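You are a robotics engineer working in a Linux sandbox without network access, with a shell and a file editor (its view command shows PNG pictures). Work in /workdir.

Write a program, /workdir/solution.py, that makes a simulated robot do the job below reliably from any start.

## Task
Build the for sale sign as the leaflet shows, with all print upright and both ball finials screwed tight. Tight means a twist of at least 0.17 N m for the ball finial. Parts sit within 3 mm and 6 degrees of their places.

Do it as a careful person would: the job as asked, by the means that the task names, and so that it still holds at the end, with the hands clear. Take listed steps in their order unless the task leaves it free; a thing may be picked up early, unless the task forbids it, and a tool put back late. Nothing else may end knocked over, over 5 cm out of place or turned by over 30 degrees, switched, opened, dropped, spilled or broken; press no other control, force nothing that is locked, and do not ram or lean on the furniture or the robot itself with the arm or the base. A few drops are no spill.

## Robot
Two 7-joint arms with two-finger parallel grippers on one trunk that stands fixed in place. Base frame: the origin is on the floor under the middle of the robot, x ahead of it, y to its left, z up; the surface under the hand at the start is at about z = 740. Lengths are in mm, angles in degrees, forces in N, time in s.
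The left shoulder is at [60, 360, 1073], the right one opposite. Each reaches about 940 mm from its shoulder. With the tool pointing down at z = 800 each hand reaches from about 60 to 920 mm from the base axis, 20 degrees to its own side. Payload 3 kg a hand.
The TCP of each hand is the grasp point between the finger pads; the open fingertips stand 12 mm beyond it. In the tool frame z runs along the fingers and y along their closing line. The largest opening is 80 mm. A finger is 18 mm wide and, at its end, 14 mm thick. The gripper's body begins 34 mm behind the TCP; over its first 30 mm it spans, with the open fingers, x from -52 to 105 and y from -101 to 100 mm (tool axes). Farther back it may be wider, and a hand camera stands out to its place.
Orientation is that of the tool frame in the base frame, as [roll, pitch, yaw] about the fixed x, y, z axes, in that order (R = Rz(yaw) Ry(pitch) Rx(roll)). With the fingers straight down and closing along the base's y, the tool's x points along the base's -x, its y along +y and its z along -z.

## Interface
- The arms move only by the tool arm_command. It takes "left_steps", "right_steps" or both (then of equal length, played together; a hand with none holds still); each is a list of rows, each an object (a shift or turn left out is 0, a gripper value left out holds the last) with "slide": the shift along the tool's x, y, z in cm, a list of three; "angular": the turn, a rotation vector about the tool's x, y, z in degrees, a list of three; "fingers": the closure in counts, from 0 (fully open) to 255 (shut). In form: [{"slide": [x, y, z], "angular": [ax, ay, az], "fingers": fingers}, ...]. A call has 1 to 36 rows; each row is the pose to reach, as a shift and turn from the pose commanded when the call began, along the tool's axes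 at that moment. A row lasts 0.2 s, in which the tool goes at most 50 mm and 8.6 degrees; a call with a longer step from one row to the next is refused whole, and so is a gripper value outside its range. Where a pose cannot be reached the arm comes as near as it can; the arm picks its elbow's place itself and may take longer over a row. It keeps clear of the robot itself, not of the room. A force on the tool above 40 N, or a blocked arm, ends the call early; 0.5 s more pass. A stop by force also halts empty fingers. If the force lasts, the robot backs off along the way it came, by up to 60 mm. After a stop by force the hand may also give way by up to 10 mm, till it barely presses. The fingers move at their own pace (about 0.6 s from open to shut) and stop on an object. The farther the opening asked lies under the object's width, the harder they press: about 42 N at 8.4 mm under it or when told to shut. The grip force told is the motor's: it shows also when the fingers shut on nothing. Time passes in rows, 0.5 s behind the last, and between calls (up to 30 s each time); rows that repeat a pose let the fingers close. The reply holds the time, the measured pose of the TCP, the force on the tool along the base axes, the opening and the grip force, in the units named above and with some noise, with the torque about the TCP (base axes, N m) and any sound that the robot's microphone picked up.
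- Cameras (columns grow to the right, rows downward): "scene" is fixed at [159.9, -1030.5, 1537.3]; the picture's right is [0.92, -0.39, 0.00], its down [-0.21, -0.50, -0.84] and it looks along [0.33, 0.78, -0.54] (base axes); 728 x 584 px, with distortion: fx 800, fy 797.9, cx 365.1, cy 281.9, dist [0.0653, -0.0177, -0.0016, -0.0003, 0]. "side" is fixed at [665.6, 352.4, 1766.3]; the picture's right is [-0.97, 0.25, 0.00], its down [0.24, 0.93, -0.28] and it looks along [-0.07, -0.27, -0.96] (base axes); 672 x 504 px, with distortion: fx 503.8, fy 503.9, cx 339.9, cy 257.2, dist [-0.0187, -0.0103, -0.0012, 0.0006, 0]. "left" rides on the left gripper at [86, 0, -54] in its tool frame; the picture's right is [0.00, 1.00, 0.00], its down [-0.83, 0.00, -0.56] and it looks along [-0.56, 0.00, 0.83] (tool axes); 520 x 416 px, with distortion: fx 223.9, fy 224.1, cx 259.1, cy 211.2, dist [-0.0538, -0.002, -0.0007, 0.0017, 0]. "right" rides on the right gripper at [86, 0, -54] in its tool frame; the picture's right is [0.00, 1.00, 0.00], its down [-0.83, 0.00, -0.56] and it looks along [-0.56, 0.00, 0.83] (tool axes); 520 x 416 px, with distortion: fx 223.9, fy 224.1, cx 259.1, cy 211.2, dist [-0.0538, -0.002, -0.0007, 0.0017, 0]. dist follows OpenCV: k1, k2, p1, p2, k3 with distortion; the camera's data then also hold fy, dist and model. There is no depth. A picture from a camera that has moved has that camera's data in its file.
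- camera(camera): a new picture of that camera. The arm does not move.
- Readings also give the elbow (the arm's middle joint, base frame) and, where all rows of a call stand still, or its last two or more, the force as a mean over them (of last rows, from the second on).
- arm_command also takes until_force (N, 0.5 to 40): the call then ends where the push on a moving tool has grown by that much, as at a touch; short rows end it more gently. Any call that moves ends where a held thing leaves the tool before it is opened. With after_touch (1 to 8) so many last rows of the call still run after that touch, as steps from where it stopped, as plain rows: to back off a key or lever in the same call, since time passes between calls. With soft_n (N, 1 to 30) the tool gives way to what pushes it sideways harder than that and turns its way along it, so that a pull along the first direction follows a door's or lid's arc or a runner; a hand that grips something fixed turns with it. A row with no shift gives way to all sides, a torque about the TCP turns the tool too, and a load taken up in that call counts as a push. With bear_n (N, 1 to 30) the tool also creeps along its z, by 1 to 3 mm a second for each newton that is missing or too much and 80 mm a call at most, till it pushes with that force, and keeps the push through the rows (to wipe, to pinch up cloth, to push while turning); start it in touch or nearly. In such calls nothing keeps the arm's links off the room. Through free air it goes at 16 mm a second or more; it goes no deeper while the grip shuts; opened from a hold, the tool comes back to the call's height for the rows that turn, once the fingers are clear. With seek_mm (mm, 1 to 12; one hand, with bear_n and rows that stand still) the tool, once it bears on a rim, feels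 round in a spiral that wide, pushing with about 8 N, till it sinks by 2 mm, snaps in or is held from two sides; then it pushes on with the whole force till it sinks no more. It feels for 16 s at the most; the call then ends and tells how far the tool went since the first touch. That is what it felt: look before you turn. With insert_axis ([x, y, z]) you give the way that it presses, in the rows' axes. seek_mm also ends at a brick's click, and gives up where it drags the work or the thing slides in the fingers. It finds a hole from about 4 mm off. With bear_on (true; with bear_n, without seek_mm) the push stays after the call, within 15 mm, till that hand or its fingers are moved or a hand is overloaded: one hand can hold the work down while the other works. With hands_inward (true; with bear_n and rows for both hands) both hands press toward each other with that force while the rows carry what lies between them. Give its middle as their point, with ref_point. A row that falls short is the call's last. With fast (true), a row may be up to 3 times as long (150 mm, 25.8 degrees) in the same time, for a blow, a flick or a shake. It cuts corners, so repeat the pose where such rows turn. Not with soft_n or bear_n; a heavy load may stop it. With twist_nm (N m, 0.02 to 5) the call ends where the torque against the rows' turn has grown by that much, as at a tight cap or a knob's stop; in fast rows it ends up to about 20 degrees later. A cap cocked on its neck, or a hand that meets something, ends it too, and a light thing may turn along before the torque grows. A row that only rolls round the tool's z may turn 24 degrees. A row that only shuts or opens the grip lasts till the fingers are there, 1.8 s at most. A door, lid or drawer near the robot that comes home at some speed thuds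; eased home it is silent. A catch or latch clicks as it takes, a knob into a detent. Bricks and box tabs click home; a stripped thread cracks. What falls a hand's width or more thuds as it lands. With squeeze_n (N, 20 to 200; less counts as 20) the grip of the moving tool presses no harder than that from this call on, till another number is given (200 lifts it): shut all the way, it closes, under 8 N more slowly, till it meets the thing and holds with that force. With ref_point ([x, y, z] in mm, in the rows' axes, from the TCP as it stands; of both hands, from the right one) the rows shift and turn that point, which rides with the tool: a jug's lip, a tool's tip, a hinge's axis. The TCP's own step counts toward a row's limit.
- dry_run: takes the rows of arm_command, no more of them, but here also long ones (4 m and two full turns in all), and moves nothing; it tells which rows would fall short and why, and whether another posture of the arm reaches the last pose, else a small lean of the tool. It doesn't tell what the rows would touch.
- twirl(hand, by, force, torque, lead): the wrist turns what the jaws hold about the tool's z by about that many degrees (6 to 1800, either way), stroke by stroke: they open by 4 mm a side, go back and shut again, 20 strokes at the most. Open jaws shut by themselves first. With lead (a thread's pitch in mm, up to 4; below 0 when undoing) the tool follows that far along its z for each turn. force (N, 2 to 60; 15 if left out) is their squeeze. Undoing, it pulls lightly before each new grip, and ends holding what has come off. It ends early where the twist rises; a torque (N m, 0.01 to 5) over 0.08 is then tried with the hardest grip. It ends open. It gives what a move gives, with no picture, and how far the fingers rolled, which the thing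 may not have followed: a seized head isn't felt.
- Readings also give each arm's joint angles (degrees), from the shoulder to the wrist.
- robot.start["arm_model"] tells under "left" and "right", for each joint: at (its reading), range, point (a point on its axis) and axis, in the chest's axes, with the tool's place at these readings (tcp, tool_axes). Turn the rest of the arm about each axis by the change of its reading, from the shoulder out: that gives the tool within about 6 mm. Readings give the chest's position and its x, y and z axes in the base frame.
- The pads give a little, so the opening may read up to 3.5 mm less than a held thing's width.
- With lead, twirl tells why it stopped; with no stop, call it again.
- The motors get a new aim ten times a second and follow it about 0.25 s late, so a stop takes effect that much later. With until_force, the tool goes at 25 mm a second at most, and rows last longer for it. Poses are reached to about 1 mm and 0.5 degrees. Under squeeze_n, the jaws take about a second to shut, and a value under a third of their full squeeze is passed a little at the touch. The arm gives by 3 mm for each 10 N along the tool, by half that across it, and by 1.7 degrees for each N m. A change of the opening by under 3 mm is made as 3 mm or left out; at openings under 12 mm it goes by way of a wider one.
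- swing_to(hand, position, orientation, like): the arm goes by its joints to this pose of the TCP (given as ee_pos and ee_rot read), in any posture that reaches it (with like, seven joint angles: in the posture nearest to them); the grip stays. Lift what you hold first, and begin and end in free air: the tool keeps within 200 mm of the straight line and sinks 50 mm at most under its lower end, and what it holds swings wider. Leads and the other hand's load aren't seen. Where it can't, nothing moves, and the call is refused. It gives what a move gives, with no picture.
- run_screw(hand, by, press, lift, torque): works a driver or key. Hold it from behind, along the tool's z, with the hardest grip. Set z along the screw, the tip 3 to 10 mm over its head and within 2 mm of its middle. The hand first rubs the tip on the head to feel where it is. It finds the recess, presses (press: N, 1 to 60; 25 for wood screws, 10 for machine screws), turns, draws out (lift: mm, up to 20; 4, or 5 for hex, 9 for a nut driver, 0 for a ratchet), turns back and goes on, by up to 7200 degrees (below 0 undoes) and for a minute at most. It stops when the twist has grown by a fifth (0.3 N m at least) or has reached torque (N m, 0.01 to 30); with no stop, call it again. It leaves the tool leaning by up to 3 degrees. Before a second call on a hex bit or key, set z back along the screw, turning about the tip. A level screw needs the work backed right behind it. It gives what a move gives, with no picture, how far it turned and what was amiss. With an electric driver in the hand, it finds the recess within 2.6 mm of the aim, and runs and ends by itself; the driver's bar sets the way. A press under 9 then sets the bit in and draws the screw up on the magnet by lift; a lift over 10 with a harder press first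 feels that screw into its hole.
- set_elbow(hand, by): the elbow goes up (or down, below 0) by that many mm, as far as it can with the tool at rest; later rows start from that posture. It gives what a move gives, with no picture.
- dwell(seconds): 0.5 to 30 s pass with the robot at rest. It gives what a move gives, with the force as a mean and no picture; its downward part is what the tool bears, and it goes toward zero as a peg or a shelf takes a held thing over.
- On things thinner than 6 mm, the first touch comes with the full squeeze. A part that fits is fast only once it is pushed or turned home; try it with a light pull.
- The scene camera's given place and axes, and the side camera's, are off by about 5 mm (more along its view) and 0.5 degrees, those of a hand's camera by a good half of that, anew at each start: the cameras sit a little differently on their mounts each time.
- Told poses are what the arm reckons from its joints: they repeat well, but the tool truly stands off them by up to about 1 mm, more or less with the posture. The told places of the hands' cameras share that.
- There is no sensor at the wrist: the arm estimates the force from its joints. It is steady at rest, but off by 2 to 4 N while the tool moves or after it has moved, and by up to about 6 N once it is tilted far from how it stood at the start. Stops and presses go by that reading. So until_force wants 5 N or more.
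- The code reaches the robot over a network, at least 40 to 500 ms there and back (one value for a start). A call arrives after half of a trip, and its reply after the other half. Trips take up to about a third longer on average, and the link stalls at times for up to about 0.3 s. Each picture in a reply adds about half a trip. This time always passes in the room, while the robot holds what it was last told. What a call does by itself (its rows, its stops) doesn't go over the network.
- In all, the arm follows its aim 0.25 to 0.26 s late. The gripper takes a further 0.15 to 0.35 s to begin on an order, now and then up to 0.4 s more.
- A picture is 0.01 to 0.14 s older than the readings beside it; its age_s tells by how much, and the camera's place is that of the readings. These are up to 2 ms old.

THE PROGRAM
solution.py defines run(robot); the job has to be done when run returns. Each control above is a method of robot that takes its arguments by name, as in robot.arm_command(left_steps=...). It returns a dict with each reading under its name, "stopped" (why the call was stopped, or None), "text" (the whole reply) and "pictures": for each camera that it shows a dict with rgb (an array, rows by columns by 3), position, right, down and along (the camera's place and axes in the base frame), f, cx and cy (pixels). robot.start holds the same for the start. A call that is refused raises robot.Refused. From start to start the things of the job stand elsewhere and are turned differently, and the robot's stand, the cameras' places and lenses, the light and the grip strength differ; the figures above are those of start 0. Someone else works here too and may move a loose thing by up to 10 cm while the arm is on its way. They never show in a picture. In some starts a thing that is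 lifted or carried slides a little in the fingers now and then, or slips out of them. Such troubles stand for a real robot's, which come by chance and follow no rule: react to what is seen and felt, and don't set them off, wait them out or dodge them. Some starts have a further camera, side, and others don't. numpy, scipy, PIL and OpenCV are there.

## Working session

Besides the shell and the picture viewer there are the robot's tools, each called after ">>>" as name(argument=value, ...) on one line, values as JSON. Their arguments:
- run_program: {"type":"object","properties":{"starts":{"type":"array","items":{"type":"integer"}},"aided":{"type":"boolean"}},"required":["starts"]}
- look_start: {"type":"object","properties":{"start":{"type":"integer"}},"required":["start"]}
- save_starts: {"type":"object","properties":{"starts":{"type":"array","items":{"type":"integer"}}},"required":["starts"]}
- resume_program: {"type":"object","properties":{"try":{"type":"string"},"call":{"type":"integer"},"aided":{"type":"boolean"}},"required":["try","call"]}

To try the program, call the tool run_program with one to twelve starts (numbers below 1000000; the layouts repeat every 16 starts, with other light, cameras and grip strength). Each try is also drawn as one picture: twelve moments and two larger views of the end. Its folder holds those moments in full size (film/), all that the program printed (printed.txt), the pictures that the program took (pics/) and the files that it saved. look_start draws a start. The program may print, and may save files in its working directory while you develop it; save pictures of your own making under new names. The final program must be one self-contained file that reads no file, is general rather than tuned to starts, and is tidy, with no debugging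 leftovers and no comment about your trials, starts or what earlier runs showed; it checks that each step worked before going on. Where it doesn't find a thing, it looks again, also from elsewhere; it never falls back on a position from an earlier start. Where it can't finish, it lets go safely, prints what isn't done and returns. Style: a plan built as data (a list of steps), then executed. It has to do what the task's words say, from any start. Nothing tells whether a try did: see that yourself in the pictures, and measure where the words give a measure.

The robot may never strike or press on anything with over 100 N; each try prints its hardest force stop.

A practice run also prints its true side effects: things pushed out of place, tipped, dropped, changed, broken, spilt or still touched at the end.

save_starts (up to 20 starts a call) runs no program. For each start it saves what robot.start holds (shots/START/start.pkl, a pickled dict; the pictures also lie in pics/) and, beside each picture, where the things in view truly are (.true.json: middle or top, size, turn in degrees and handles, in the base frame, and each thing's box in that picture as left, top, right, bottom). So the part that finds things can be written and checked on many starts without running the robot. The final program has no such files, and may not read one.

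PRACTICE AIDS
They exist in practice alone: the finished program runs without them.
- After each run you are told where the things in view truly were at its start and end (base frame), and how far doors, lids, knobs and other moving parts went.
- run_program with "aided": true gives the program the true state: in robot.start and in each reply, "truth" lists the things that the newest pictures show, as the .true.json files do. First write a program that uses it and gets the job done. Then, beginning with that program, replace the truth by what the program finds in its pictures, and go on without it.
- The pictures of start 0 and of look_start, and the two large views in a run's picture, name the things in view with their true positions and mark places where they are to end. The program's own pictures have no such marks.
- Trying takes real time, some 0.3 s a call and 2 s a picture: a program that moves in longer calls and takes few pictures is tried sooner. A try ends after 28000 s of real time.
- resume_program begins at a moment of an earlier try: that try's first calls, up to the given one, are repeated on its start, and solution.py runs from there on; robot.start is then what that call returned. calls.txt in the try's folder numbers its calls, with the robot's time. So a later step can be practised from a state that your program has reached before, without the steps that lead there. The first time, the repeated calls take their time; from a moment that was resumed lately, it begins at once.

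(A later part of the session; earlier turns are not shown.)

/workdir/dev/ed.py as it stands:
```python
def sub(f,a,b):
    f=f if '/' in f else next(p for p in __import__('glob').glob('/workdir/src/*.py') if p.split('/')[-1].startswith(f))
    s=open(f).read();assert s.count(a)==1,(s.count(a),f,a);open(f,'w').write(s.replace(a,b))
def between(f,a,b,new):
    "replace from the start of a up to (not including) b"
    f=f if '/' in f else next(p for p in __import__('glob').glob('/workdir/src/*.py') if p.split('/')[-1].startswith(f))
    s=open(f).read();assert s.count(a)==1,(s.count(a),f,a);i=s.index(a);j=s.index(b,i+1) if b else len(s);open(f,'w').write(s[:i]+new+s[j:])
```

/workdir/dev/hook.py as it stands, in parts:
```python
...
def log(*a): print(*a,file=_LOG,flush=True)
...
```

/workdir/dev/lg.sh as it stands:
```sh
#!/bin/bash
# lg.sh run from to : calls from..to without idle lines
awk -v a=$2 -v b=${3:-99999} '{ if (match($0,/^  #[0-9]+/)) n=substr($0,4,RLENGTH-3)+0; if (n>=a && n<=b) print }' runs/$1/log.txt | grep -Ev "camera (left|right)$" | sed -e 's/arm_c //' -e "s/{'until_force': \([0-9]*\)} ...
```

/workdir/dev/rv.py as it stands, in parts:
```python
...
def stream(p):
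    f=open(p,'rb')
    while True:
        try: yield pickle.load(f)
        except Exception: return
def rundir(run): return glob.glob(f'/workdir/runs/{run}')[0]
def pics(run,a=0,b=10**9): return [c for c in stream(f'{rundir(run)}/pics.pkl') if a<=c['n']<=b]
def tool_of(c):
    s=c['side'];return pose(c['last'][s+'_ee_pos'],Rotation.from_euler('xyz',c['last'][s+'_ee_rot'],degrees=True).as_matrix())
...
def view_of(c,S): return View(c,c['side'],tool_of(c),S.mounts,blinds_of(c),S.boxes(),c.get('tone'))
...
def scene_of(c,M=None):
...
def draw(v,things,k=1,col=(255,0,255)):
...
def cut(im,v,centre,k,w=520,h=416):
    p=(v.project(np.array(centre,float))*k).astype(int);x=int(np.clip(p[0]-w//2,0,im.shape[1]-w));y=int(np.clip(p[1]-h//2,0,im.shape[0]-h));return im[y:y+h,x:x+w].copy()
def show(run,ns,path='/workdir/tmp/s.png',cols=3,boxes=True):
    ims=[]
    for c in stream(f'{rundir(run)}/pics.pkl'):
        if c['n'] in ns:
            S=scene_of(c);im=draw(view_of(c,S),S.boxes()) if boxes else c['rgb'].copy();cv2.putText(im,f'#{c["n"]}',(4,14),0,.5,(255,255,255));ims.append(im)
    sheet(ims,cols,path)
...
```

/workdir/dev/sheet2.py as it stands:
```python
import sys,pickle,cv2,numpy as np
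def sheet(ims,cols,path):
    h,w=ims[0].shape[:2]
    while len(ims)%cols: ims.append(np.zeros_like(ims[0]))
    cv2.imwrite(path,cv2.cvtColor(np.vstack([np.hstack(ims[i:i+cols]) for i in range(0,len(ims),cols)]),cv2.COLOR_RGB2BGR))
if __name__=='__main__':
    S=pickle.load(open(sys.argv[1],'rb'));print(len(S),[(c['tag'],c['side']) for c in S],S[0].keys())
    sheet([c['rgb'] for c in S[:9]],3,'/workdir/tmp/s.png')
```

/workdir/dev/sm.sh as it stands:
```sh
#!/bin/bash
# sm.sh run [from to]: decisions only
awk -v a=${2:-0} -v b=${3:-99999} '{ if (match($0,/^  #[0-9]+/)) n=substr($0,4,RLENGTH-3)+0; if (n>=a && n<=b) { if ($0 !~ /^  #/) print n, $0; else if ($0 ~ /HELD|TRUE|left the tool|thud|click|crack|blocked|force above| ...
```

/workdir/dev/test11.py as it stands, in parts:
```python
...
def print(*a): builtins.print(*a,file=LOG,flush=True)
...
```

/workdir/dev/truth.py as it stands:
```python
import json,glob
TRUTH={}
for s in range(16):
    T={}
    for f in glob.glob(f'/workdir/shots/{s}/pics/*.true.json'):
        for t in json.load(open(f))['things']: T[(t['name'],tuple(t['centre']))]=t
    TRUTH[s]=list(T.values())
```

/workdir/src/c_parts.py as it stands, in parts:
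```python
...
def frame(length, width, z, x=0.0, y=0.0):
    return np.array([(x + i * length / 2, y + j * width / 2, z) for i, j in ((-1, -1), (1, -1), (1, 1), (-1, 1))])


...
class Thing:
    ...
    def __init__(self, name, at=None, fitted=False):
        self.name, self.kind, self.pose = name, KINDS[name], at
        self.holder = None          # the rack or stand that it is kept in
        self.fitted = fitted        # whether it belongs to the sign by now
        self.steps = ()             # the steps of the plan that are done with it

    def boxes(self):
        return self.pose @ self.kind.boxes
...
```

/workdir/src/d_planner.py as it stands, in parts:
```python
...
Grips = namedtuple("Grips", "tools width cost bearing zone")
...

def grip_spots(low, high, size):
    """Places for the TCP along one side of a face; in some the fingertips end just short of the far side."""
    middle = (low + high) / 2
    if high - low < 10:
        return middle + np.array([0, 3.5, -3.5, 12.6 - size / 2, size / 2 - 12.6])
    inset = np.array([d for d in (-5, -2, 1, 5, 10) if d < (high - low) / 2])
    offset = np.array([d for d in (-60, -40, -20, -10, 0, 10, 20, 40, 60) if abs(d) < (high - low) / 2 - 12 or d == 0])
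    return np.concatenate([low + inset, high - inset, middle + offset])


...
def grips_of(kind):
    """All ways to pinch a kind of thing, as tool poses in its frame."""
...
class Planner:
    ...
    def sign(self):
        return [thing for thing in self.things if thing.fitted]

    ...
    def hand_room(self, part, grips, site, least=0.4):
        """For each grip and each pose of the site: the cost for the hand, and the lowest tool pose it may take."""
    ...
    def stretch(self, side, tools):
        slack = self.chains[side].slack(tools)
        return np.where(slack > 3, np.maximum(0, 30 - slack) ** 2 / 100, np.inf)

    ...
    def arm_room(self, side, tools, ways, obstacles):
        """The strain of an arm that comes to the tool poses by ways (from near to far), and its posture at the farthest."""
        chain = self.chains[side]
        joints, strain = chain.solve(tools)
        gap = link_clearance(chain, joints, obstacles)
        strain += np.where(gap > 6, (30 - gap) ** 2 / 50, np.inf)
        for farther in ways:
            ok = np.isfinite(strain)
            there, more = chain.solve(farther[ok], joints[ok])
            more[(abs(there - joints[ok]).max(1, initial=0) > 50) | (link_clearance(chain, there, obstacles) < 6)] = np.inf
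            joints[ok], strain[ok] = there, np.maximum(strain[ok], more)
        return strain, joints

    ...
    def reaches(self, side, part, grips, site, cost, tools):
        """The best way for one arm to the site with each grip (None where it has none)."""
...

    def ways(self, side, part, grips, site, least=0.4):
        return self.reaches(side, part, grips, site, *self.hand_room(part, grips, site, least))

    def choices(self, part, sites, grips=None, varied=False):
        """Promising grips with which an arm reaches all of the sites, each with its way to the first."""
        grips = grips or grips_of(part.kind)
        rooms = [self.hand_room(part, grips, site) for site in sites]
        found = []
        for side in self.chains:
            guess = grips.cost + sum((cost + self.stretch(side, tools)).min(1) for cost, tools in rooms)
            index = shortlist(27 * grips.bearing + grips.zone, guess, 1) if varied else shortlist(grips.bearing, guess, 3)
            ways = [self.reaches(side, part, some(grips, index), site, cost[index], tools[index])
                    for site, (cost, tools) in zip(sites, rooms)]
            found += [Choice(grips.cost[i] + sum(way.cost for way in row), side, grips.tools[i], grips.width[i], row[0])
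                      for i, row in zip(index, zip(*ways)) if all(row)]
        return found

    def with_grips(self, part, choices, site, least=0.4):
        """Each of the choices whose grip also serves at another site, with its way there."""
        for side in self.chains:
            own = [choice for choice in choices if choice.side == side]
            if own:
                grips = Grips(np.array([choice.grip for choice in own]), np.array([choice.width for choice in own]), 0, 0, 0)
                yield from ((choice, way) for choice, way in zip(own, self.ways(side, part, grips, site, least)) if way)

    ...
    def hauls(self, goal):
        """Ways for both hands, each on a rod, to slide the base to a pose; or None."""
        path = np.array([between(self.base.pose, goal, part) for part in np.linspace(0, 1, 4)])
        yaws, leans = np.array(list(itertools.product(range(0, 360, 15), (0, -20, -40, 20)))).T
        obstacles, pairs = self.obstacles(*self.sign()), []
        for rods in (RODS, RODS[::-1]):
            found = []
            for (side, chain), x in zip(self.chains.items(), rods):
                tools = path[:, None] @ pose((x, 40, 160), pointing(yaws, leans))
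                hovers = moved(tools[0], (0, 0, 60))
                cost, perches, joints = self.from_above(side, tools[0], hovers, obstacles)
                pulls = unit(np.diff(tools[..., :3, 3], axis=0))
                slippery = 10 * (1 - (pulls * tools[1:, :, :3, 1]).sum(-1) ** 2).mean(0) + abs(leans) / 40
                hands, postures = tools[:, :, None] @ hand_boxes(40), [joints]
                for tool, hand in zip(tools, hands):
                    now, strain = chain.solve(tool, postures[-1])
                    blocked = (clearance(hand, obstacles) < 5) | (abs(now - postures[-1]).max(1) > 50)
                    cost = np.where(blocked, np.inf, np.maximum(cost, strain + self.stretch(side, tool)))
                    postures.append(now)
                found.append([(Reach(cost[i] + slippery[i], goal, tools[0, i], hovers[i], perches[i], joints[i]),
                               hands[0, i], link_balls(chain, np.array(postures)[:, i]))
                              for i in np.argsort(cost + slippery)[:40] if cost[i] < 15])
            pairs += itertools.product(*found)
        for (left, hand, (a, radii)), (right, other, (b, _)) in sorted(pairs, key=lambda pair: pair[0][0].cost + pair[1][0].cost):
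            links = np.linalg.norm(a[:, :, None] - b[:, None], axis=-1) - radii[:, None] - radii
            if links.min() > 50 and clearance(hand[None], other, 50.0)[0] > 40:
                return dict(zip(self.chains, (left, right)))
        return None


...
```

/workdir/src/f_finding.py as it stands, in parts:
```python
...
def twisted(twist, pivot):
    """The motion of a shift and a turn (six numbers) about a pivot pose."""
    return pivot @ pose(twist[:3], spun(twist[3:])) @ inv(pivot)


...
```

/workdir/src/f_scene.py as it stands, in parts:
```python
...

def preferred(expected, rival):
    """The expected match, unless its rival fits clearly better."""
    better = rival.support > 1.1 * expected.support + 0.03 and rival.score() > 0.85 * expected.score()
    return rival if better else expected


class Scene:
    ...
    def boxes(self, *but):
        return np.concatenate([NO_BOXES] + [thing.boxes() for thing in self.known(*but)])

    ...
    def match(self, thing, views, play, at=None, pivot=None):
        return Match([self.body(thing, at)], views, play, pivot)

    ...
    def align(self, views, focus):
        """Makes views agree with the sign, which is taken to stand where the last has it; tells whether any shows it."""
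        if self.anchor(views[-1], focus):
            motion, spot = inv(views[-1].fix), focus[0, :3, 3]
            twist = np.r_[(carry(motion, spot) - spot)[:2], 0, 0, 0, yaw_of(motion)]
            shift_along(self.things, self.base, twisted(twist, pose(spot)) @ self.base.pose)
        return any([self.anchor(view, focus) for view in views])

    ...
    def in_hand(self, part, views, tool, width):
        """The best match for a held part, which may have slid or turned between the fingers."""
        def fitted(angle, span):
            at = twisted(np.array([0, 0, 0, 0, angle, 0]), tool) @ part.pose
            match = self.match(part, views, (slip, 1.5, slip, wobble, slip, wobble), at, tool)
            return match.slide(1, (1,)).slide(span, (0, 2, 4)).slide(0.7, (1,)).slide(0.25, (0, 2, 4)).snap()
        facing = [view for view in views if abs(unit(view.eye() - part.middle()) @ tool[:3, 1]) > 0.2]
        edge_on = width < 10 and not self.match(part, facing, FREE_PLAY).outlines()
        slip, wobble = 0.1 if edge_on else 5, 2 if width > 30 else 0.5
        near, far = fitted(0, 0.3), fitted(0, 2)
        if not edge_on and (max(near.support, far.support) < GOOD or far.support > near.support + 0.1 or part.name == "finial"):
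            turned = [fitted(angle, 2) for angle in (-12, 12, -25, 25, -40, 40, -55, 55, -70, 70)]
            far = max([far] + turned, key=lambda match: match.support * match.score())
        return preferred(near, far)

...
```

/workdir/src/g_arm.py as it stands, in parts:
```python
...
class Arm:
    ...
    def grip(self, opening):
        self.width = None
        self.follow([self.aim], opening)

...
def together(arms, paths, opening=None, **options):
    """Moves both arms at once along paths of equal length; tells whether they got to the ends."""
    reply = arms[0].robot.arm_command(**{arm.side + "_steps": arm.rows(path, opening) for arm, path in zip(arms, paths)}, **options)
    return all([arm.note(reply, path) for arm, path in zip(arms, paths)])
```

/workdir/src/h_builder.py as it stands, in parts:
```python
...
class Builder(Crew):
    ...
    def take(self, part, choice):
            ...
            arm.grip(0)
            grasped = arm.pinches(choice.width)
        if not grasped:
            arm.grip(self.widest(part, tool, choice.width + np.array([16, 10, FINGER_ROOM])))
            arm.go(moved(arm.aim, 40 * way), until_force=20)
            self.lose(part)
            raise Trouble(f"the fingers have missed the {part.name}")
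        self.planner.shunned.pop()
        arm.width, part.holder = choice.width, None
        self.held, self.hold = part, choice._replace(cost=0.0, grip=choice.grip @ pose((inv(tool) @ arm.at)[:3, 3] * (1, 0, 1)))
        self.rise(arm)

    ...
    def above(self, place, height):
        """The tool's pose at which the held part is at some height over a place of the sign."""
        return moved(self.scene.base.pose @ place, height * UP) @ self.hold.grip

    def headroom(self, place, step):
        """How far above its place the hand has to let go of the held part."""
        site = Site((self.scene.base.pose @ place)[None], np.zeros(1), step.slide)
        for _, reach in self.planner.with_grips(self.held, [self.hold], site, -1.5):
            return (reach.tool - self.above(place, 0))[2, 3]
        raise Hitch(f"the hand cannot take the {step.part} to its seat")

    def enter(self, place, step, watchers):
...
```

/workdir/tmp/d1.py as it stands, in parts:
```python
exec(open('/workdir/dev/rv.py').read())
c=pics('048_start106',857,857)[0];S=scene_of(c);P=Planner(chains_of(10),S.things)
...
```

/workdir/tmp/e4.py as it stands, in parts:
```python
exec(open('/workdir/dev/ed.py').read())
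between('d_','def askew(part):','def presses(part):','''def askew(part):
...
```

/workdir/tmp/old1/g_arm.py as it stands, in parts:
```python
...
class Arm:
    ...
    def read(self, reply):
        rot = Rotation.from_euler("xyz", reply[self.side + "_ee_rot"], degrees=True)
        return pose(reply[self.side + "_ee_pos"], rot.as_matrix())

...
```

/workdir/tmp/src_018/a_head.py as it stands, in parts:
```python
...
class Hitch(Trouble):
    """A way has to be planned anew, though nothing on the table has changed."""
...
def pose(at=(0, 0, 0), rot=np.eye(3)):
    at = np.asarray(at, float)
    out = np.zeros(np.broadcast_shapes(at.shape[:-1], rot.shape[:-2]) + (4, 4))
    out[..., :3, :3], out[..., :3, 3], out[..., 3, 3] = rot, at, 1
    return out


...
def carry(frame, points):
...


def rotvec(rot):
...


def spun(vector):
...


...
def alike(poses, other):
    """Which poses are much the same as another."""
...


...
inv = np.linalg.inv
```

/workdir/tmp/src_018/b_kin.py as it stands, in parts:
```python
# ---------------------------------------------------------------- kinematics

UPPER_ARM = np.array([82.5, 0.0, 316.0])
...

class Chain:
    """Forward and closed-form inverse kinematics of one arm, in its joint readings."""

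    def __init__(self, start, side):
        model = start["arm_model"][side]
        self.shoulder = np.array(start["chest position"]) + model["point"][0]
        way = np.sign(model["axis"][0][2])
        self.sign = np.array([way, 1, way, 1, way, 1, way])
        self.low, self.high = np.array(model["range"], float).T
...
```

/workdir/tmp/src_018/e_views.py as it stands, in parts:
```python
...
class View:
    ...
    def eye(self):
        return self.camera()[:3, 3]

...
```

```bash
cd /workdir && X='anchor|follow|AWK' W=190 dev/sm.sh 048_start114 866 1082;  X='anchor|follow|AWK' W=190 dev/sm.sh 048_start108 925 1048
```

```text
866 gauge [-0. 0. 0.3] [0.2 0.3 -0. ] s 0.82 0.95 0.8
869 gauge [-0.2 0.1 -0.6] [0.1 0.1 -0. ] s 0.81 0.94 0.79
873 poke [0. 0.] 0.0 foot [0. -0.1 -4. ] -4.0
875 gauge [-0.6 -0.1 0.5] [-0.1 0.2 -0. ] s 0.82 0.93 0.78
875 poke [0. 0.] 0.0 foot [0.4 -0. -4.4] -4.4
877 sink left -0.0 height 0.0
883 seated pen [3.6 2.6 0. ] 3.5 s 0.83 0.91 near 0.23 0.77
896 seated pen [3.8 2.8 -0.2] 3.3 s 0.89 0.9 near 0.35 0.71
896 TROUBLE the pen does not sit in its seat
925 traces pen [(([575.3, -217. , 814.3]), 0.5), (([576.8, -217. , 801.2]), 0.46), (([248.3, 525. , 799.4]), 0.01)]
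937 seated pen [1.7 -4.3 -0.2] 3.3 s 0.87 0.92 near 0.32 0.72
937 identify pen 0.96 [((0.87), (0.85)), ((0.78), (0.46)), ((0.79), (0.45)), ((0.87), (0.84)), ((0.76), (0.39)), ((0.72), (0.7)), ((0.73), (0.72)), ((0.76), (0.47))]
937 print [0]
937 TAKE pen right 0 w 11.0 [0. -0. 79.] z [0. 0. -1.] tilt 3
944 sighted [0. 0.3] -0.0 s 0.85 0.89 bar 0.62
950 MOVE ('seat', 0, 0, None)
953 lookout 7.9 [-140.2 -234.5 -37.6]
957 gauge [0.7 0.1 -0.9] [0.2 -0.9 -0. ] s 0.77 0.97 0.92
960 gauge [-0.2 0.1 0.6] [0.1 0.3 -0. ] s 0.76 0.97 0.88
964 poke [0. 0.] 0.0 foot [-0.1 0.1 -5. ] -5.0
966 gauge [-0.1 -0. 0.1] [-0.1 0.2 -0. ] s 0.78 0.96 0.87
966 poke [0. 0.] 0.0 foot [0.4 0.5 -5.1] -5.1
968 sink left 0.1 height 0.0
974 seated pen [-0.6 -4. -0.1] 3.4 s 0.81 0.96 near 0.3 0.84
987 seated pen [-1.1 -4. -0.1] 2.6 s 0.88 0.88 near 0.08 0.63
987 TROUBLE the pen does not sit in its seat
1016 traces pen [(([577.5, -218.7, 815.2]), 0.55), (([577.4, -219. , 815.4]), 0.54), (([276.7, 582.7, 757.5]), 0.15)]
1028 seated pen [3.5 -2. 0. ] 2.8 s 0.88 0.89 near 0.15 0.65
1028 identify pen 0.96 [((0.88), (0.94)), ((0.81), (0.54)), ((0.81), (0.53)), ((0.88), (0.94)), ((0.8), (0.49)), ((0.75), (0.59)), ((0.75), (0.63)), ((0.8), (0.52))]
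1028 print [0]
1030 TAKE pen left 0 w 11.0 [0. -0. 64.5] z [0.1 0. -1. ] tilt 5
1036 sighted [-0. -0.1] -0.0 s 0.8 0.77 bar 0.54
1042 MOVE ('seat', 0, 8, None)
1045 lookout 8.3 [-117.3 116.1 -40.8]
1049 gauge [-0.2 0.1 -0.1] [-0.1 0.5 0. ] s 0.79 0.98 0.9
1052 gauge [-0.1 -0.1 0.3] [-0. 0.1 0. ] s 0.79 0.98 0.9
1056 poke [0. 0.] 0.0 foot [0.1 0.4 -4.3] -4.2
1058 gauge [0. -0.1 0.3] [-0.1 -0.1 -0. ] s 0.78 0.97 0.83
1058 poke [0. 0.] 0.0 foot [0.2 0.6 -4.5] -4.5
1060 sink left -0.4 height 0.0
1066 seated pen [0.3 0.4 -0.2] 0.1 s 0.82 0.99 near 0.84 0.84
1079 seated plate [-0. -0.2 -0.5] 0.5 s 0.86 0.97 near 0.92 0.92
1079 seated orange tile [-0.1 -0.1 0. ] 0.0 s 0.8 1.0 near 0.82 0.82
1079 seated teal tile [-0.1 0. -0. ] 0.0 s 0.81 0.96 near 0.73 0.73
1079 seated green tile [-0.1 0. 0. ] 0.0 s 0.87 0.86 near 0.65 0.65
1079 seated pack [-0.2 0.2 -0.2] 0.1 s 0.86 1.0 near 0.92 0.92
1079 seated pen [0.1 0.2 0. ] 0.0 s 0.64 0.96 near 0.76 0.76
925 gauge [-0.3 0.1 -0.1] [0.3 0.1 -0. ] s 0.74 0.93 0.73
928 gauge [0.2 0. 0.2] [0.1 -0.1 0. ] s 0.73 0.9 0.69
932 poke [0. 0.] 0.0 foot [0.1 0.3 -4.2] -4.2
934 gauge [-0.1 0. -0.1] [0.2 -0.1 0. ] s 0.72 0.96 0.65
934 poke [0. 0.] 0.0 foot [-0.2 0.6 -4.1] -4.1
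936 sink left -0.1 height 0.0
942 seated pen [0.1 4.1 -2.4] 2.7 s 0.76 0.98 near 0.33 0.62
955 seated pen [-0.3 4.2 0.4] 3.0 s 0.93 0.96 near 0.2 0.65
955 TROUBLE the pen does not sit in its seat
984 traces pen [(([513. , -138.7, 813.7]), 0.68), (([513.3, -138.8, 815.9]), 0.69), (([274.9, 619.7, 748.1]), 0.33)]
995 seated pen [3.9 -1.2 -0.1] 3.3 s 0.88 0.91 near 0.29 0.66
995 identify pen 0.91 [((0.88), (0.87)), ((0.84), (0.45)), ((0.84), (0.46)), ((0.88), (0.86)), ((0.79), (0.53)), ((0.73), (0.76)), ((0.73), (0.73)), ((0.8), (0.51))]
995 print [0]
997 TAKE pen right 0 w 11.0 [0. -0. 79.] z [0. 0. -1.] tilt 3
1003 sighted [-0. -0.6] -0.0 s 0.95 0.94 bar 0.66
1009 MOVE ('seat', 0, 0, None)
1012 lookout 6.3 [67.2 265. -37.2]
1016 gauge [0.3 0.1 -0.2] [0.3 -0.1 -0. ] s 0.75 0.94 0.71
1019 gauge [0.1 0.1 0.7] [0.3 -0.1 -0. ] s 0.73 0.96 0.72
1022 poke [0. 0.] 0.0 foot [0.1 -0.4 -5.3] -5.3
1024 gauge [-0.1 0. -0.6] [0. 0. 0.] s 0.73 0.96 0.66
1024 poke [0. 0.] 0.0 foot [0.1 0. -4.7] -4.7
1026 sink left -0.0 height 0.0
1032 seated pen [0.1 0.1 -0.1] 0.2 s 0.76 0.97 near 0.6 0.6
1045 seated plate [-0.2 0.1 -0.7] 0.2 s 0.92 0.98 near 0.96 0.96
1045 seated orange tile [0.1 0.2 -0.1] 0.1 s 0.71 0.94 near 0.63 0.63
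1045 seated teal tile [0.1 -0.2 -0.1] 0.1 s 0.82 1.0 near 0.87 0.87
1045 seated green tile [0.1 -0.1 -0.1] 0.0 s 0.91 1.0 near 0.81 0.81
1045 seated pack [0.1 -0.4 -0.2] 0.2 s 0.89 1.0 near 0.95 0.95
1045 seated pen [0.1 -0.1 -0. ] 0.2 s 0.86 0.91 near 0.66 0.66
```

```bash
cd /workdir && X='anchor|follow|AWK' W=150 dev/sm.sh 048_start114 185 360 | awk '/poke/{p++} p<6 || p>14'; dev/lg.sh 048_start114 205 225 | grep -v anchor | cut -c1-150
```

```text
185 TAKE panel left 0 w 4.0 [0. 0. 82.] z [0. 0. -1.] tilt 0
191 sighted [0. 0.4] -0.2 s 0.81 0.83 bar 0.6
197 MOVE ('seat', 0, 0, None)
200 lookout 5.5 [-161.3 166.4 -79.3]
205 gauge [-0.4 -1.6 -1. ] [1.1 2.5 0.2] s 0.68 0.81 0.59
208 gauge [-0.5 1.5 0.7] [1.1 -1.1 0. ] s 0.75 0.86 0.74
214 gauge [0.6 -0. -0.4] [-0. -0.5 -0. ] s 0.77 0.89 0.79
214 poke [0. 0.] 0.0 foot [-0.4 -0.4 1.8] 2.0
221 gauge [-0. 0.1 -0.6] [0. 0.6 0. ] s 0.76 0.85 0.76
221 poke [0. 0.] 0.0 foot [-2. 0.4 1.4] 3.0
228 gauge [0.4 -0.2 0.8] [0. 0.2 -0.1] s 0.74 0.92 0.82
228 poke [0. 0.7] 0.0 foot [-0.9 1.4 0.8] 1.2
235 gauge [0.2 -0.2 0.5] [-0.4 -0.6 -0.1] s 0.83 0.9 0.75
235 poke [0. -0.7] 0.0 foot [0.3 -1.1 -0.6] 0.1
242 gauge [-0.3 0.1 -0.4] [0.4 0.2 0.1] s 0.78 0.91 0.81
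242 poke [0.7 0. ] 0.0 foot [0.5 0.2 0.4] 0.6
249 gauge [-0. 0.1 -0.7] [-0. 0.5 0.1] s 0.73 0.9 0.79
309 poke [1.4 0. ] 0.0 foot [2.5 -0.2 0. ] 0.6
316 gauge [-0. 0.1 -0.6] [0.2 0.5 0.1] s 0.74 0.88 0.78
316 poke [-1.4 0. ] 0.0 foot [-1.7 0.7 0.8] 1.7
317 TROUBLE the panel does not go in
335 MOVE ('seat', 4, 3, None)
339 lookout 6.0 [175.8 -181.6 -41.4]
343 gauge [-1.2 0.2 -0.3] [-1.6 -0.1 -0. ] s 0.7 0.85 0.69
346 gauge [0.1 0.1 0.8] [-0.8 -0.3 -0. ] s 0.72 0.9 0.79
352 gauge [-0.2 -0.1 -0.4] [0.3 0.1 0.1] s 0.7 0.8 0.7
352 poke [0. 0.] 0.0 foot [0.1 -0.9 -5. ] -4.6
354 sink left 0.6 height 0.0
360 seated panel [-0. -0.4 -0.1] 0.4 s 0.85 0.96 near 0.85 0.85
360 TAKE rail left 1 w 26.0 [0. 0. 16.] z [0. 0. -1.] tilt 0
 gauge [-0.4 -1.6 -1. ] [1.1 2.5 0.2] s 0.68 0.81 0.59
 #206 443s l n1 [662, -79, 975.8] F [-0, -0, 0.9] o 4.1 g20 u14 
 gauge [-0.5 1.5 0.7] [ 1.1 -1.1 0. ] s 0.75 0.86 0.74
 #209 446s l n5 [662, -78, 972.8] F [-0, 0, 0.7] o 4.1 g20 u8 
 #210 448s l n6 [661, -79, 972.6] F [-1, 0, 1.7] o 4.1 g20 u8 
 #211 449s l n6 [660, -78, 973.6] F [0, 0, 0.5] o 4.1 g20 u8 
 #212 451s l n7 [661, -79, 971.8] F [0, -0, 2.0] o 4.1 g20 u5 @4: TOUCH
 gauge [ 0.6 -0. -0.4] [-0. -0.5 -0. ] s 0.77 0.89 0.79
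 poke [0. 0.] 0.0 foot [-0.4 -0.4 1.8] 2.0
 #215 453s l n4 [661, -78, 978.8] F [-0, 0, 0.1] o 4.1 g20 u12 
 #216 455s l n5 [662, -79, 972.5] F [-0, 1, 1.6] o 4.1 g20 u8 
 #217 457s l n6 [661, -80, 972.9] F [-1, -0, 0.1] o 4.1 g20 u8 
 #218 459s l n6 [662, -79, 972.0] F [-0, -0, 0.0] o 4.1 g20 u8 
 #219 461s l n7 [662, -79, 970.9] F [-0, -0, 0.9] o 4.1 g20 u5 @7: TOUCH
 gauge [-0. 0.1 -0.6] [0. 0.6 0. ] s 0.76 0.85 0.76
 poke [0. 0.] 0.0 foot [-2. 0.4 1.4] 3.0
 #222 463s l n4 [661, -79, 977.7] F [-0, -0, -0.4] o 4.1 g20 u12 
 #223 465s l n5 [662, -79, 972.2] F [-0, 0, 0.9] o 4.1 g20 u8 
 #224 467s l n6 [662, -79, 971.6] F [-0, -0, 0.5] o 4.1 g20 u8 
 #225 469s l n6 [663, -79, 972.1] F [-0, -0, 1.4] o 4.1 g20 u8 
```

```bash
cd /workdir && cat > tmp/d2.py <<'E'
exec(open('/workdir/dev/rv.py').read())
ims=[]
for c in pics('048_start114',203,353):
    if c['n'] in (204,205,234,235,351,352):
        S=scene_of(c);v=view_of(c,S);im=draw(v,S.held.boxes(),3);foot=S.held.pose[:3,3]+(0,0,20)
        ims.append(cut(im,v,foot,3));print(c['n'],c['side'])
sheet(ims,2,'/workdir/tmp/s.png')
E
python3 tmp/d2.py
```

```text
204 right
205 left
234 right
235 left
351 right
352 left
```

View /workdir/tmp/s.png

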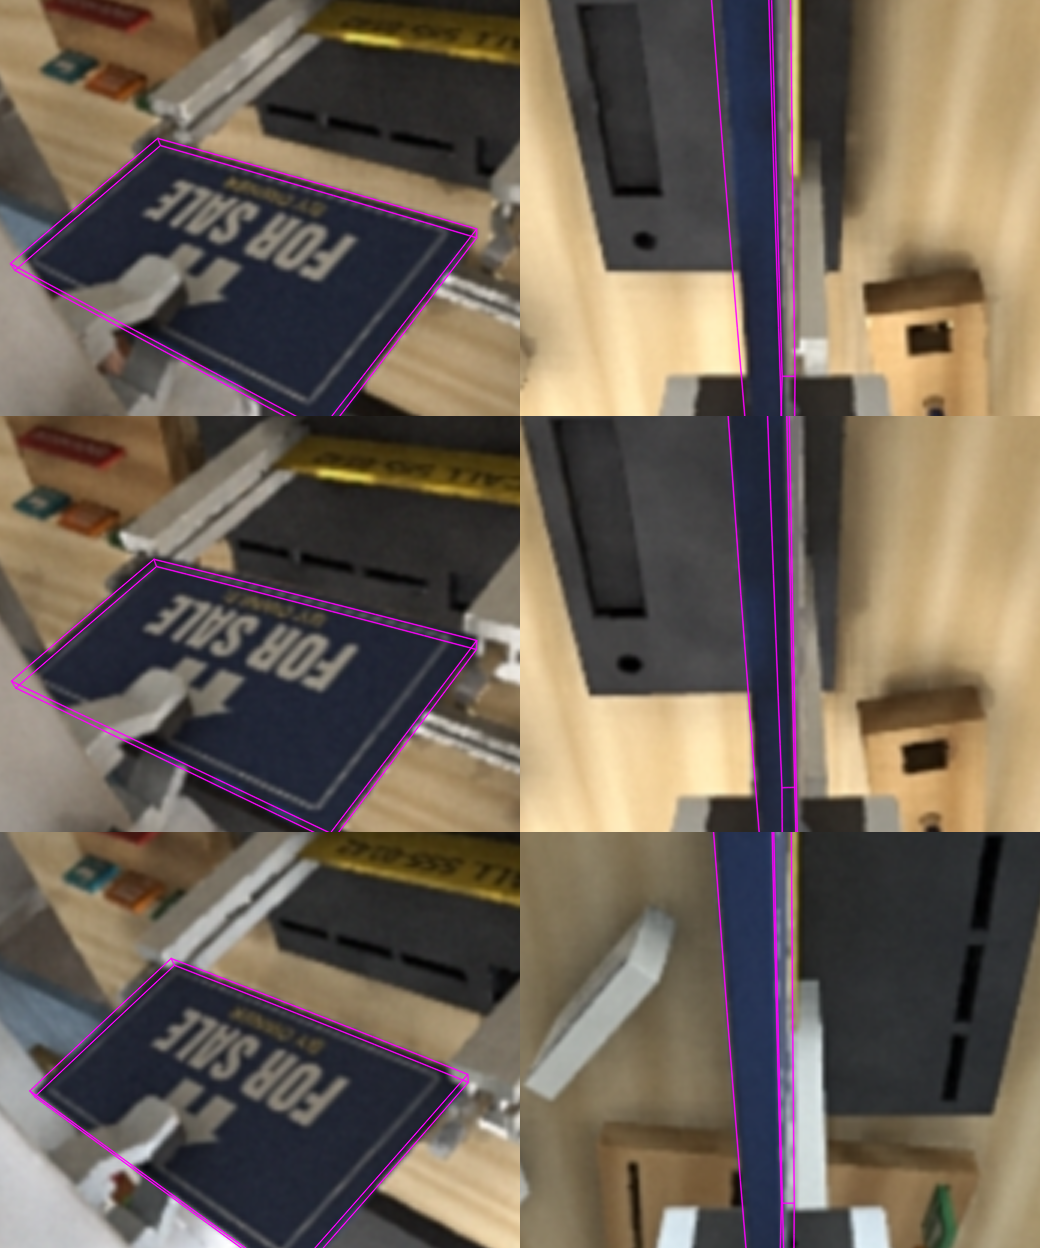

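```bash
cd /workdir && cat > tmp/d3.py <<'E'
import re,glob,numpy as np
np.set_printoptions(suppress=True,precision=1,linewidth=200)
from collections import defaultdict
R=defaultdict(list)
for f in sorted(glob.glob('/workdir/runs/04[78]_*/log.txt')+glob.glob('/workdir/runs/026_*/log.txt')):
    cur=None
    for l in open(f):
        if l.startswith('TAKE'): cur=l.split()[1];acc=np.zeros(6);n=0;seq=[]
        if l.startswith("MOVE"):
            if n and mv=='hand': acc=np.zeros(6)
            mv=l.split("'")[1] if "'" in l else '';n=0
        m=re.match(r'\s+gauge \[(.*?)\] \[(.*?)\]',l)
        if m: acc=acc+np.array(m[1].split()+m[2].split(),float);n+=1
        if 'sink left' in l and cur: R[cur].append((f.split('/')[3][-3:],acc.copy(),n));cur=None
for k,v in R.items():
    a=np.array([x[1] for x in v]);print(k,len(v),'y',a[:,1].std().round(2),'rx',a[:,3].mean().round(2),a[:,3].std().round(2),'rz',a[:,5].mean().round(2),a[:,5].std().round(2),'pokes',np.bincount([x[2]-2 for x in v]))
    if k in('panel','plate','strip'): print('  rx',a[:,3])
E
python3 tmp/d3.py
```

```text
post 38 y 0.12 rx 0.04 0.24 rz 0.05 0.24 pokes [ 0 38]
strip 20 y 0.14 rx -0.13 0.44 rz 0.02 0.22 pokes [ 0 18  1  0  1]
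  rx [ 0.2 -0.4 -0.8 -0.1 -0.2  0.  -0.3  0.2 -0.1  0.   0.6 -0.4 -0.5  0.5  0.2 -1.   0.6 -0.5  0.1 -0.7]
panel 20 y 0.16 rx 0.09 0.49 rz 0.04 0.1 pokes [ 0 19  0  0  1]
  rx [ 0.   0.  -0.4  0.5 -0.4 -0.2  0.  -0.5  0.3  0.   0.5  1.8 -0.2  0.3  0.1  0.4 -0.3  0.1  0.2 -0.3]
rail 18 y 0.12 rx 0.22 0.44 rz 0.02 0.09 pokes [ 0 18]
finial 34 y 0.2 rx -0.01 0.06 rz 0.0 0.09 pokes [ 0 32  1  1]
plate 15 y 0.14 rx -0.05 0.3 rz 0.01 0.2 pokes [ 0 13  1  0  0  0  1]
  rx [ 0.  -0.2 -0.1 -0.6  0.6 -0.3 -0.2 -0.3 -0.1  0.4  0.1 -0.2  0.2  0.2 -0.3]
orange 14 y 0.14 rx 0.32 0.35 rz 0.4 0.68 pokes [0 8 4 1 0 1]
teal 15 y 0.18 rx -0.23 0.43 rz 0.22 0.32 pokes [ 0 14  1]
green 15 y 0.14 rx -0.01 0.19 rz -0.07 0.28 pokes [ 0 10  2  1  0  2]
holder 14 y 0.24 rx -0.1 0.28 rz 0.02 0.2 pokes [ 0 13  1]
pack 14 y 0.16 rx -0.09 0.25 rz -0.13 0.21 pokes [ 0 14]
pen 18 y 0.13 rx 0.19 0.23 rz 0.01 0.05 pokes [ 0 18]
```

```bash
cd /workdir && sed -n '/^class Match/,/^def search/p' src/f_finding.py src/e_views.py | head -130
```

```text
class Match:
    """The pose of one body, or of several as a whole, fitted to pictures.

    play: by how much it may be off along and about the axes of a pivot (level and through its middle, if not given).
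    focus: boxes near which its edges count the most.
    """

    def __init__(self, bodies, views, play, pivot=None, focus=None):
        self.bodies, self.views, self.focus = bodies, views, focus
        self.pose, self.motion = bodies[0].pose, np.eye(4)
        self.agreement = self.support = 0.0     # how much of the edges found, and of the whole outline, fits closely
        self.pivot = pose((self.pose @ bodies[0].kind.centre)[:3, 3]) if pivot is None else pivot
        self.play, self.amounts = np.diag(play).astype(float), np.zeros(6)

    def outlines(self):
        outlines = (Outline(view, kind, self.motion @ at, blinds, self.focus)
                    for view in self.views for kind, at, blinds in self.bodies)
        return [outline for outline in outlines if outline.weight.sum() > 3]

    def shifts(self, outline):
        return 50 * outline.shifts([twisted(twist / 50, self.pivot) for twist in self.play])

    def move(self, amounts):
        motion = twisted(amounts @ self.play, self.pivot)
        self.pose, self.motion, self.amounts = motion @ self.pose, motion @ self.motion, self.amounts + amounts
        self.pivot = moved(self.pivot, carry(motion, self.pivot[:3, 3]) - self.pivot[:3, 3])

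    def slide(self, span=1.0, axes=(0, 1, 5)):
        """Tries poses all over the play of some axes and takes the one at which the colours agree best."""
        outlines, offsets = self.outlines(), np.arange(-24, 24.1, 0.5)
        grid = np.linspace(-span, span, 13 if len(axes) > 2 else 25)
        trials = np.array(list(itertools.product(*(grid if k in axes else [0] for k in range(6)))), np.float32)
        score = -0.5 * np.linalg.norm(trials + self.amounts, axis=1)
        for outline in outlines:
            index = (trials @ np.float32(2 * self.shifts(outline).T) + 48.5).astype(int).clip(0, 96)
            score += outline.contrast(offsets)[np.arange(index.shape[1]), index] @ outline.weight
        self.move(trials[score.argmax()])
        return self

    def alone(self, outline):
        """How far out the edges lie if the thing is fitted to this one view by itself, and how surely."""
        own = Match([self.bodies[0]._replace(pose=self.pose)], [outline.view], (16, 16, 0, 0, 0, 4)).slide().slide(0.3).snap()
        return outline.shifts([own.motion])[:, 0], outline.weight * max(own.score(), 0) * own.agreement ** 4

    def snap(self, mounts=None):
        """Draws the outline onto the edges in the pictures. Given the cameras' mounts, it fits these along."""
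        done = np.r_[self.amounts, np.zeros(13)]
        columns = {"right": slice(6, 12), "left": slice(12, 18)} if mounts else {}
        for reach in (10.0, 4.0, 3.0, 2.0, 2.0, 2.0) if mounts else (3.0, 2.0, 2.0):
            rows, offsets, weights = [np.zeros((0, 19))], [[]], [[]]
            outlines = self.outlines()
            for outline in outlines:
                row = np.zeros((len(outline.points), 19))
                row[:, :6], row[:, -1] = self.shifts(outline), 0.15 * outline.contour
                if mounts:
                    nudges = [twisted(-twist / 10, outline.view.tool) for twist in np.diag(MOUNT_PLAY)]
                    row[:, columns[outline.view.side]] = 10 * outline.shifts(nudges)
                offset, weight = self.alone(outline) if reach > 4 else outline.edges(reach)
                rows, offsets, weights = rows + [row], offsets + [offset], weights + [weight]
            rows, offsets, weights = (np.concatenate(values) for values in (rows, offsets, weights))
            step = np.zeros(19)
            for scale in max(reach / 2, 1) * np.array([1.5, 1.0, 0.6, 0.4, 0.4]):
                trust = weights / (1 + ((offsets - rows @ step) / scale) ** 2)
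                step = np.linalg.solve(rows.T @ (trust[:, None] * rows) + np.eye(19), rows.T @ (trust * offsets) - done)
            done[:18] += step[:18]
            self.move(step[:6])
            for side, column in columns.items():
                mounts[side] = twisted(step[column] * MOUNT_PLAY, np.eye(4)) @ mounts[side]
        fitting = weights @ (abs(offsets - rows @ step) < 0.8)
        self.agreement = fitting / max(weights.sum(), 1)
        self.support = fitting / (sum(outline.weight.sum() for outline in outlines) + 3)
        return self

    def score(self):
        """How well the pictures show the thing at this pose: about 0 if it is not there, up to 1."""
        outlines = self.outlines()
        total = sum(outline.contrast(np.zeros(1))[:, 0] @ outline.weight for outline in outlines)
        return total / (sum(outline.weight.sum() for outline in outlines) + 3)


# ---------------------------------------------------------------- searching the table

CELL = 3.0
WORK_AREA = np.array([(325.0, -640.0), (1080.0, 530.0)])
SEEN = 0.15             # the least score at which a thing counts as seen where it is expected
CLEARLY_SEEN = 0.36     # and elsewhere


def floor_plan(views, colour, height, known, area=WORK_AREA):
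    """How much each cell of a level plane is of a colour, in the mean of the views. Known things are left out."""
    x, y = np.meshgrid(*(np.arange(low, high, CELL) for low, high in area.T), indexing="ij")
    cells = np.dstack([x, y, np.full(x.shape, height)])
    total, weight = np.zeros(x.shape), np.full(x.shape, 0.2)
    for view in views:
        pixels = view.project(cells)
        clear = view.sample(view.free & (1 - cv2.dilate(view.cover(known), np.ones((3, 3)))), pixels, cv2.INTER_NEAREST)
        clear = clear * np.minimum(400 / np.linalg.norm(cells - view.eye(), axis=-1), 1.3) ** 3
        total += clear * view.sample(view.colour(colour), pixels)
        weight += clear
    return cells, np.float32(total / weight)


def search(kind, rest, views, known):
```

```bash
cd /workdir && cat > tmp/e.py <<'E'
exec(open('/workdir/dev/ed.py').read())
sub('d_','''def grip_spots(low, high, size):''','''def grips_in(choices):
    return Grips(np.array([choice.grip for choice in choices]), np.array([choice.width for choice in choices]), 0, 0, 0)


def grip_spots(low, high, size):''')
sub('d_','''                grips = Grips(np.array([choice.grip for choice in own]), np.array([choice.width for choice in own]), 0, 0, 0)
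                yield from ((choice, way) for choice, way in zip(own, self.ways(side, part, grips, site, least)) if way)''',
'''                grips = grips_in(own)
                ways = self.reaches(side, part, grips, site, *self.hand_room(part, grips, site, least))
                yield from ((choice, way) for choice, way in zip(own, ways) if way)''')
sub('d_','''    def ways(self, side, part, grips, site, least=0.4):
        return self.reaches(side, part, grips, site, *self.hand_room(part, grips, site, least))

''','')
sub('d_','''        grips = grips or grips_of(part.kind)
        rooms''','''        grips = grips or grips_of(part.kind)
        worn = sum(alike(grips.tools, spin @ used) for used in part.grips for spin in part.kind.turns)
        grips = grips._replace(cost=grips.cost + np.maximum(worn - 1, 0) * 4)
        rooms''')
sub('c_','''        self.steps = ()             # the steps of the plan that are done with it
''','''        self.steps = ()             # the steps of the plan that are done with it
        self.grips = []             # those with which it has been picked; one that keeps coming up is of no use
''')
sub('h_','''        arm.width, part.holder = choice.width, None
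''','''        part.grips.append(choice.grip)
        arm.width, part.holder = choice.width, None
''')
sub('h_','''        for _, reach in self.planner.with_grips(self.held, [self.hold], site, -1.5):
            return (reach.tool - self.above(place, 0))[2, 3]
        raise Hitch(f"the hand cannot take the {step.part} to its seat")
''','''        cost, tools = self.planner.hand_room(self.held, grips_in([self.hold]), site, -1.5)
        if np.isinf(cost + self.planner.stretch(self.hold.side, tools)).all():
            raise Hitch(f"the hand cannot take the {step.part} to its seat")
        return (tools[0, 0] - self.above(place, 0))[2, 3]
''')
sub('b_','''# ---------------------------------------------------------------- kinematics
''','''# ---------------------------------------------------------------- kinematics
''')
open('/workdir/src/b_kin.py','a').write('')
sub('b_','''class Chain:''','''def strides(a, b):
    """How far apart postures are. While the upper arm stands upright, its first and third joint count only together."""
    change = a - b
    lean = np.clip(np.minimum(abs(a[:, 1]), abs(b[:, 1])) / 25, 0, 1)
    return abs(np.c_[change[:, [0, 2]] * lean[:, None], change[:, 0] + change[:, 2], change[:, [1, 3, 4, 5, 6]]]).max(1)


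class Chain:''')
sub('d_','(abs(there - joints[ok]).max(1, initial=0) > 50)','(strides(there, joints[ok]) > 50)')
sub('d_','(abs(now - postures[-1]).max(1) > 50)','(strides(now, postures[-1]) > 50)')
E
python3 tmp/e.py; grep -n "self.ways\|\.ways(" src/*.py dev/*.py | head; python3 - <<'E'
exec(open('/workdir/dev/ld.py').read())
print(strides(np.zeros((0,7)),np.zeros((0,7))))
E
```

```text
[]
```

```bash
cd /workdir && cat > tmp/e.py <<'E'
exec(open('/workdir/dev/ed.py').read())
sub('d_','''sum(alike(grips.tools, spin @ used) for used in part.grips for spin in part.kind.turns)''','''sum(np.any([alike(grips.tools, twin) for twin in part.kind.turns @ used], 0) for used in part.grips)''')
sub('b_','''    lean = np.clip(np.minimum(abs(a[:, 1]), abs(b[:, 1])) / 25, 0, 1)
    return abs(np.c_[change[:, [0, 2]] * lean[:, None], change[:, 0] + change[:, 2], change[:, [1, 3, 4, 5, 6]]]).max(1)
''','''    upright = np.clip(1 - np.minimum(abs(a[:, 1]), abs(b[:, 1])) / 25, 0, 1)
    change[:, [0, 2]] -= np.outer(upright * (change[:, 0] - change[:, 2]) / 2, (1, -1))
    return abs(change).max(1)
''')
sub('f_s','''def preferred(expected, rival):''','''def squared(kind, grip):
    """A grip as flat pads make it: they close along an axis of the part, and it sits midway between them."""
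    k = abs(grip[:3, 1]).argmax()
    swing = np.cross(grip[:3, 1], np.eye(3)[k]) * np.sign(grip[k, 1])
    return pose(np.where(np.arange(3) == k, kind.centre[:3, 3], grip[:3, 3]), spun(np.degrees(swing)) @ grip[:3, :3])


def preferred(expected, rival):''')
sub('f_s','''            at = twisted(np.array([0, 0, 0, 0, angle, 0]), tool) @ part.pose
''','''            at = twisted(np.array([0, 0, 0, 0, angle, 0]), tool) @ guess
''')
sub('f_s','''        facing = [view for view in views if abs''','''        guess = tool @ inv(squared(part.kind, inv(part.pose) @ tool)) if width < 10 else part.pose
        facing = [view for view in views if abs''')
E
cp src/f_scene.py tmp/f_scene_old.py; python3 tmp/e.py
cat > tmp/d4.py <<'E'
# replay gauges of thin parts at pokes: old (accumulating) against new (squared)
exec(open('/workdir/dev/rv.py').read())
import re
sq=squared
for run in sys.argv[1:]:
    ns=[];last=0
    for l in open(f'/workdir/runs/{run}/log.txt'):
        m=re.match(r'  #(\d+)',l)
        if m: last=int(m[1])
        if l.startswith('TAKE'): cur=l.split()[1]
        if ' poke ' in l and cur in('panel','strip','plate','teal','green') and not any(last-n<40 for n in ns[-2:-1]): ns.append(last)
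    C={c['n']:c for c in stream(f'{rundir(run)}/pics.pkl') if c['n'] in ns or c['n']+1 in ns}
    for n in ns:
        out=[]
        for mode in (0,1):
            squared=sq if mode else (lambda k,g:g)
            c=C[n];S=scene_of(c);V=[view_of(C[k],S) for k in (n-1,n) if k in C];part=S.held;S.align(V,part.boxes())
            m=S.in_hand(part,V,tool_of(c),part.kind.size[1]);foot=carry(inv(S.base.pose)@m.pose,frame(*part.kind.size[:2],0)).mean(0);out.append((foot,m.support,rotvec((inv(tool_of(c))@m.pose@sq(part.kind,inv(m.pose)@tool_of(c)))[:3,:3])))
        print(run[-3:],n,part.name,out[1][0]-out[0][0],'support %.2f %.2f'%(out[0][1],out[1][1]),out[0][2],out[1][2],flush=True)
E
python3 tmp/d4.py 048_start114 048_start123 048_start110 048_start106
```

```text
114 175 strip [-0.   0.2  0.1] support 0.87 0.88 [-0.5 -0.   0.1] [-0.2 -0.   0. ]
114 214 panel [-0.7 -0.  -0.3] support 0.79 0.60 [ 2.2 -0.   0.2] [ 1.2 -0.   0.2]
114 221 panel [-1.2 -0.8 -0.4] support 0.71 0.58 [ 1.7 -0.   0.2] [ 1.2 -0.   0.2]
114 256 panel [0.8 3.2 0.3] support 0.73 0.59 [2.  0.  0.1] [0.  0.  0.1]
114 262 panel [0.6 1.6 0.1] support 0.71 0.58 [1.8 0.  0.1] [ 0.8 -0.   0.2]
114 297 panel [ 1.1  1.9 -1. ] support 0.66 0.61 [ 1.3 -0.   0.2] [0.  0.  0.2]
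114 303 panel [0.2 2.  1. ] support 0.78 0.65 [2.3 0.  0.2] [ 1.  -0.   0.3]
114 352 panel [-0.  0. -0.] support 0.70 0.70 [0.3 0.  0.2] [0.3 0.  0.2]
114 584 plate [-0.  0.  0.] support 0.89 0.90 [ 0.2 -0.   0. ] [ 0.2 -0.   0. ]
114 654 teal tile [-0.   0.1 -0. ] support 0.91 0.91 [-0.1  0.  -0. ] [-0.1  0.   0.1]
114 690 green tile [-0.1  0.   0.1] support 0.62 0.62 [ 0.2 -0.  -0.1] [ 0.2 -0.   0. ]
114 697 green tile [ 0.  0. -0.] support 0.61 0.62 [ 0.2 -0.  -0.2] [ 0.1 -0.  -0.2]
123 284 strip [-1.6  0.2  0.1] support 0.79 0.79 [-0.5 -0.   0. ] [-0.2 -0.  -0. ]
123 289 strip [-0.   0.3  0.2] support 0.69 0.69 [-0.7  0.   0.2] [-0.2  0.   0.1]
123 328 panel [ 0.  -0.1  0. ] support 0.80 0.80 [-0.3 -0.   0.2] [-0.2 -0.   0.2]
123 536 plate [0. 0. 0.] support 0.73 0.73 [ 0.1 -0.   0.1] [ 0.1 -0.   0.1]
123 543 plate [ 0. -0. -0.] support 0.72 0.70 [0.4 0.  0. ] [0.3 0.  0. ]
123 652 teal tile [-0.1  0.   0. ] support 0.96 0.95 [-0.9 -0.   0.8] [-0.5 -0.   0.5]
123 690 green tile [0. 0. 0.] support 0.81 0.81 [-0.4 -0.   0.2] [-0.3 -0.   0.2]
123 697 green tile [-0.   0.1 -0. ] support 0.82 0.83 [-0.4  0.   0.2] [-0.2 -0.   0.2]
110 213 strip [-0.  -0.1 -0. ] support 0.78 0.76 [ 0.5 -0.  -0. ] [ 0.3 -0.   0. ]
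110 298 panel [ 0.  -0.1  0. ] support 0.74 0.74 [-0.3  0.  -0. ] [-0.3 -0.   0. ]
110 534 plate [-0.   0.1  0. ] support 0.75 0.83 [-0.2 -0.   0.2] [ 0.  -0.   0.2]
110 615 teal tile [ 0.1  0.1 -0. ] support 0.91 0.91 [-0.2 -0.  -0. ] [-0.1 -0.   0.1]
110 651 green tile [ 0.1  0.  -0.1] support 0.59 0.57 [ 0.2 -0.  -0.3] [ 0.1  0.  -0.3]
110 658 green tile [ 0.  -0.   0.1] support 0.63 0.63 [ 0.  -0.  -0.1] [ 0. -0. -0.]
106 314 strip [ 0.2 -0.2  0.1] support 0.82 0.84 [ 0.5 -0.  -0.2] [ 0.2 -0.  -0.1]
106 353 panel [-0.  0.  0.] support 0.53 0.54 [ 0.3 -0.  -0. ] [ 0.3 -0.  -0. ]
106 583 plate [ 0.  -0.1 -0. ] support 0.89 0.89 [-0.1  0.   0. ] [-0.  -0.   0.1]
106 655 teal tile [-0.3  0.1  0. ] support 0.79 0.79 [-0.8 -0.   0.4] [-0.4 -0.   0.3]
106 691 green tile [ 0.2 -0.1 -0.1] support 0.57 0.51 [ 0.1 -0.  -0.5] [ 0.2 -0.  -0.1]
106 698 green tile [-4.2  0.2  1.3] support 0.64 0.54 [ 0.2  0.  -0.7] [ 0.2 -0.  -0.2]
106 748 green tile [ 0.1 -0.   0. ] support 0.51 0.51 [-0.   0.  -0.2] [-0.  0. -0.]
```

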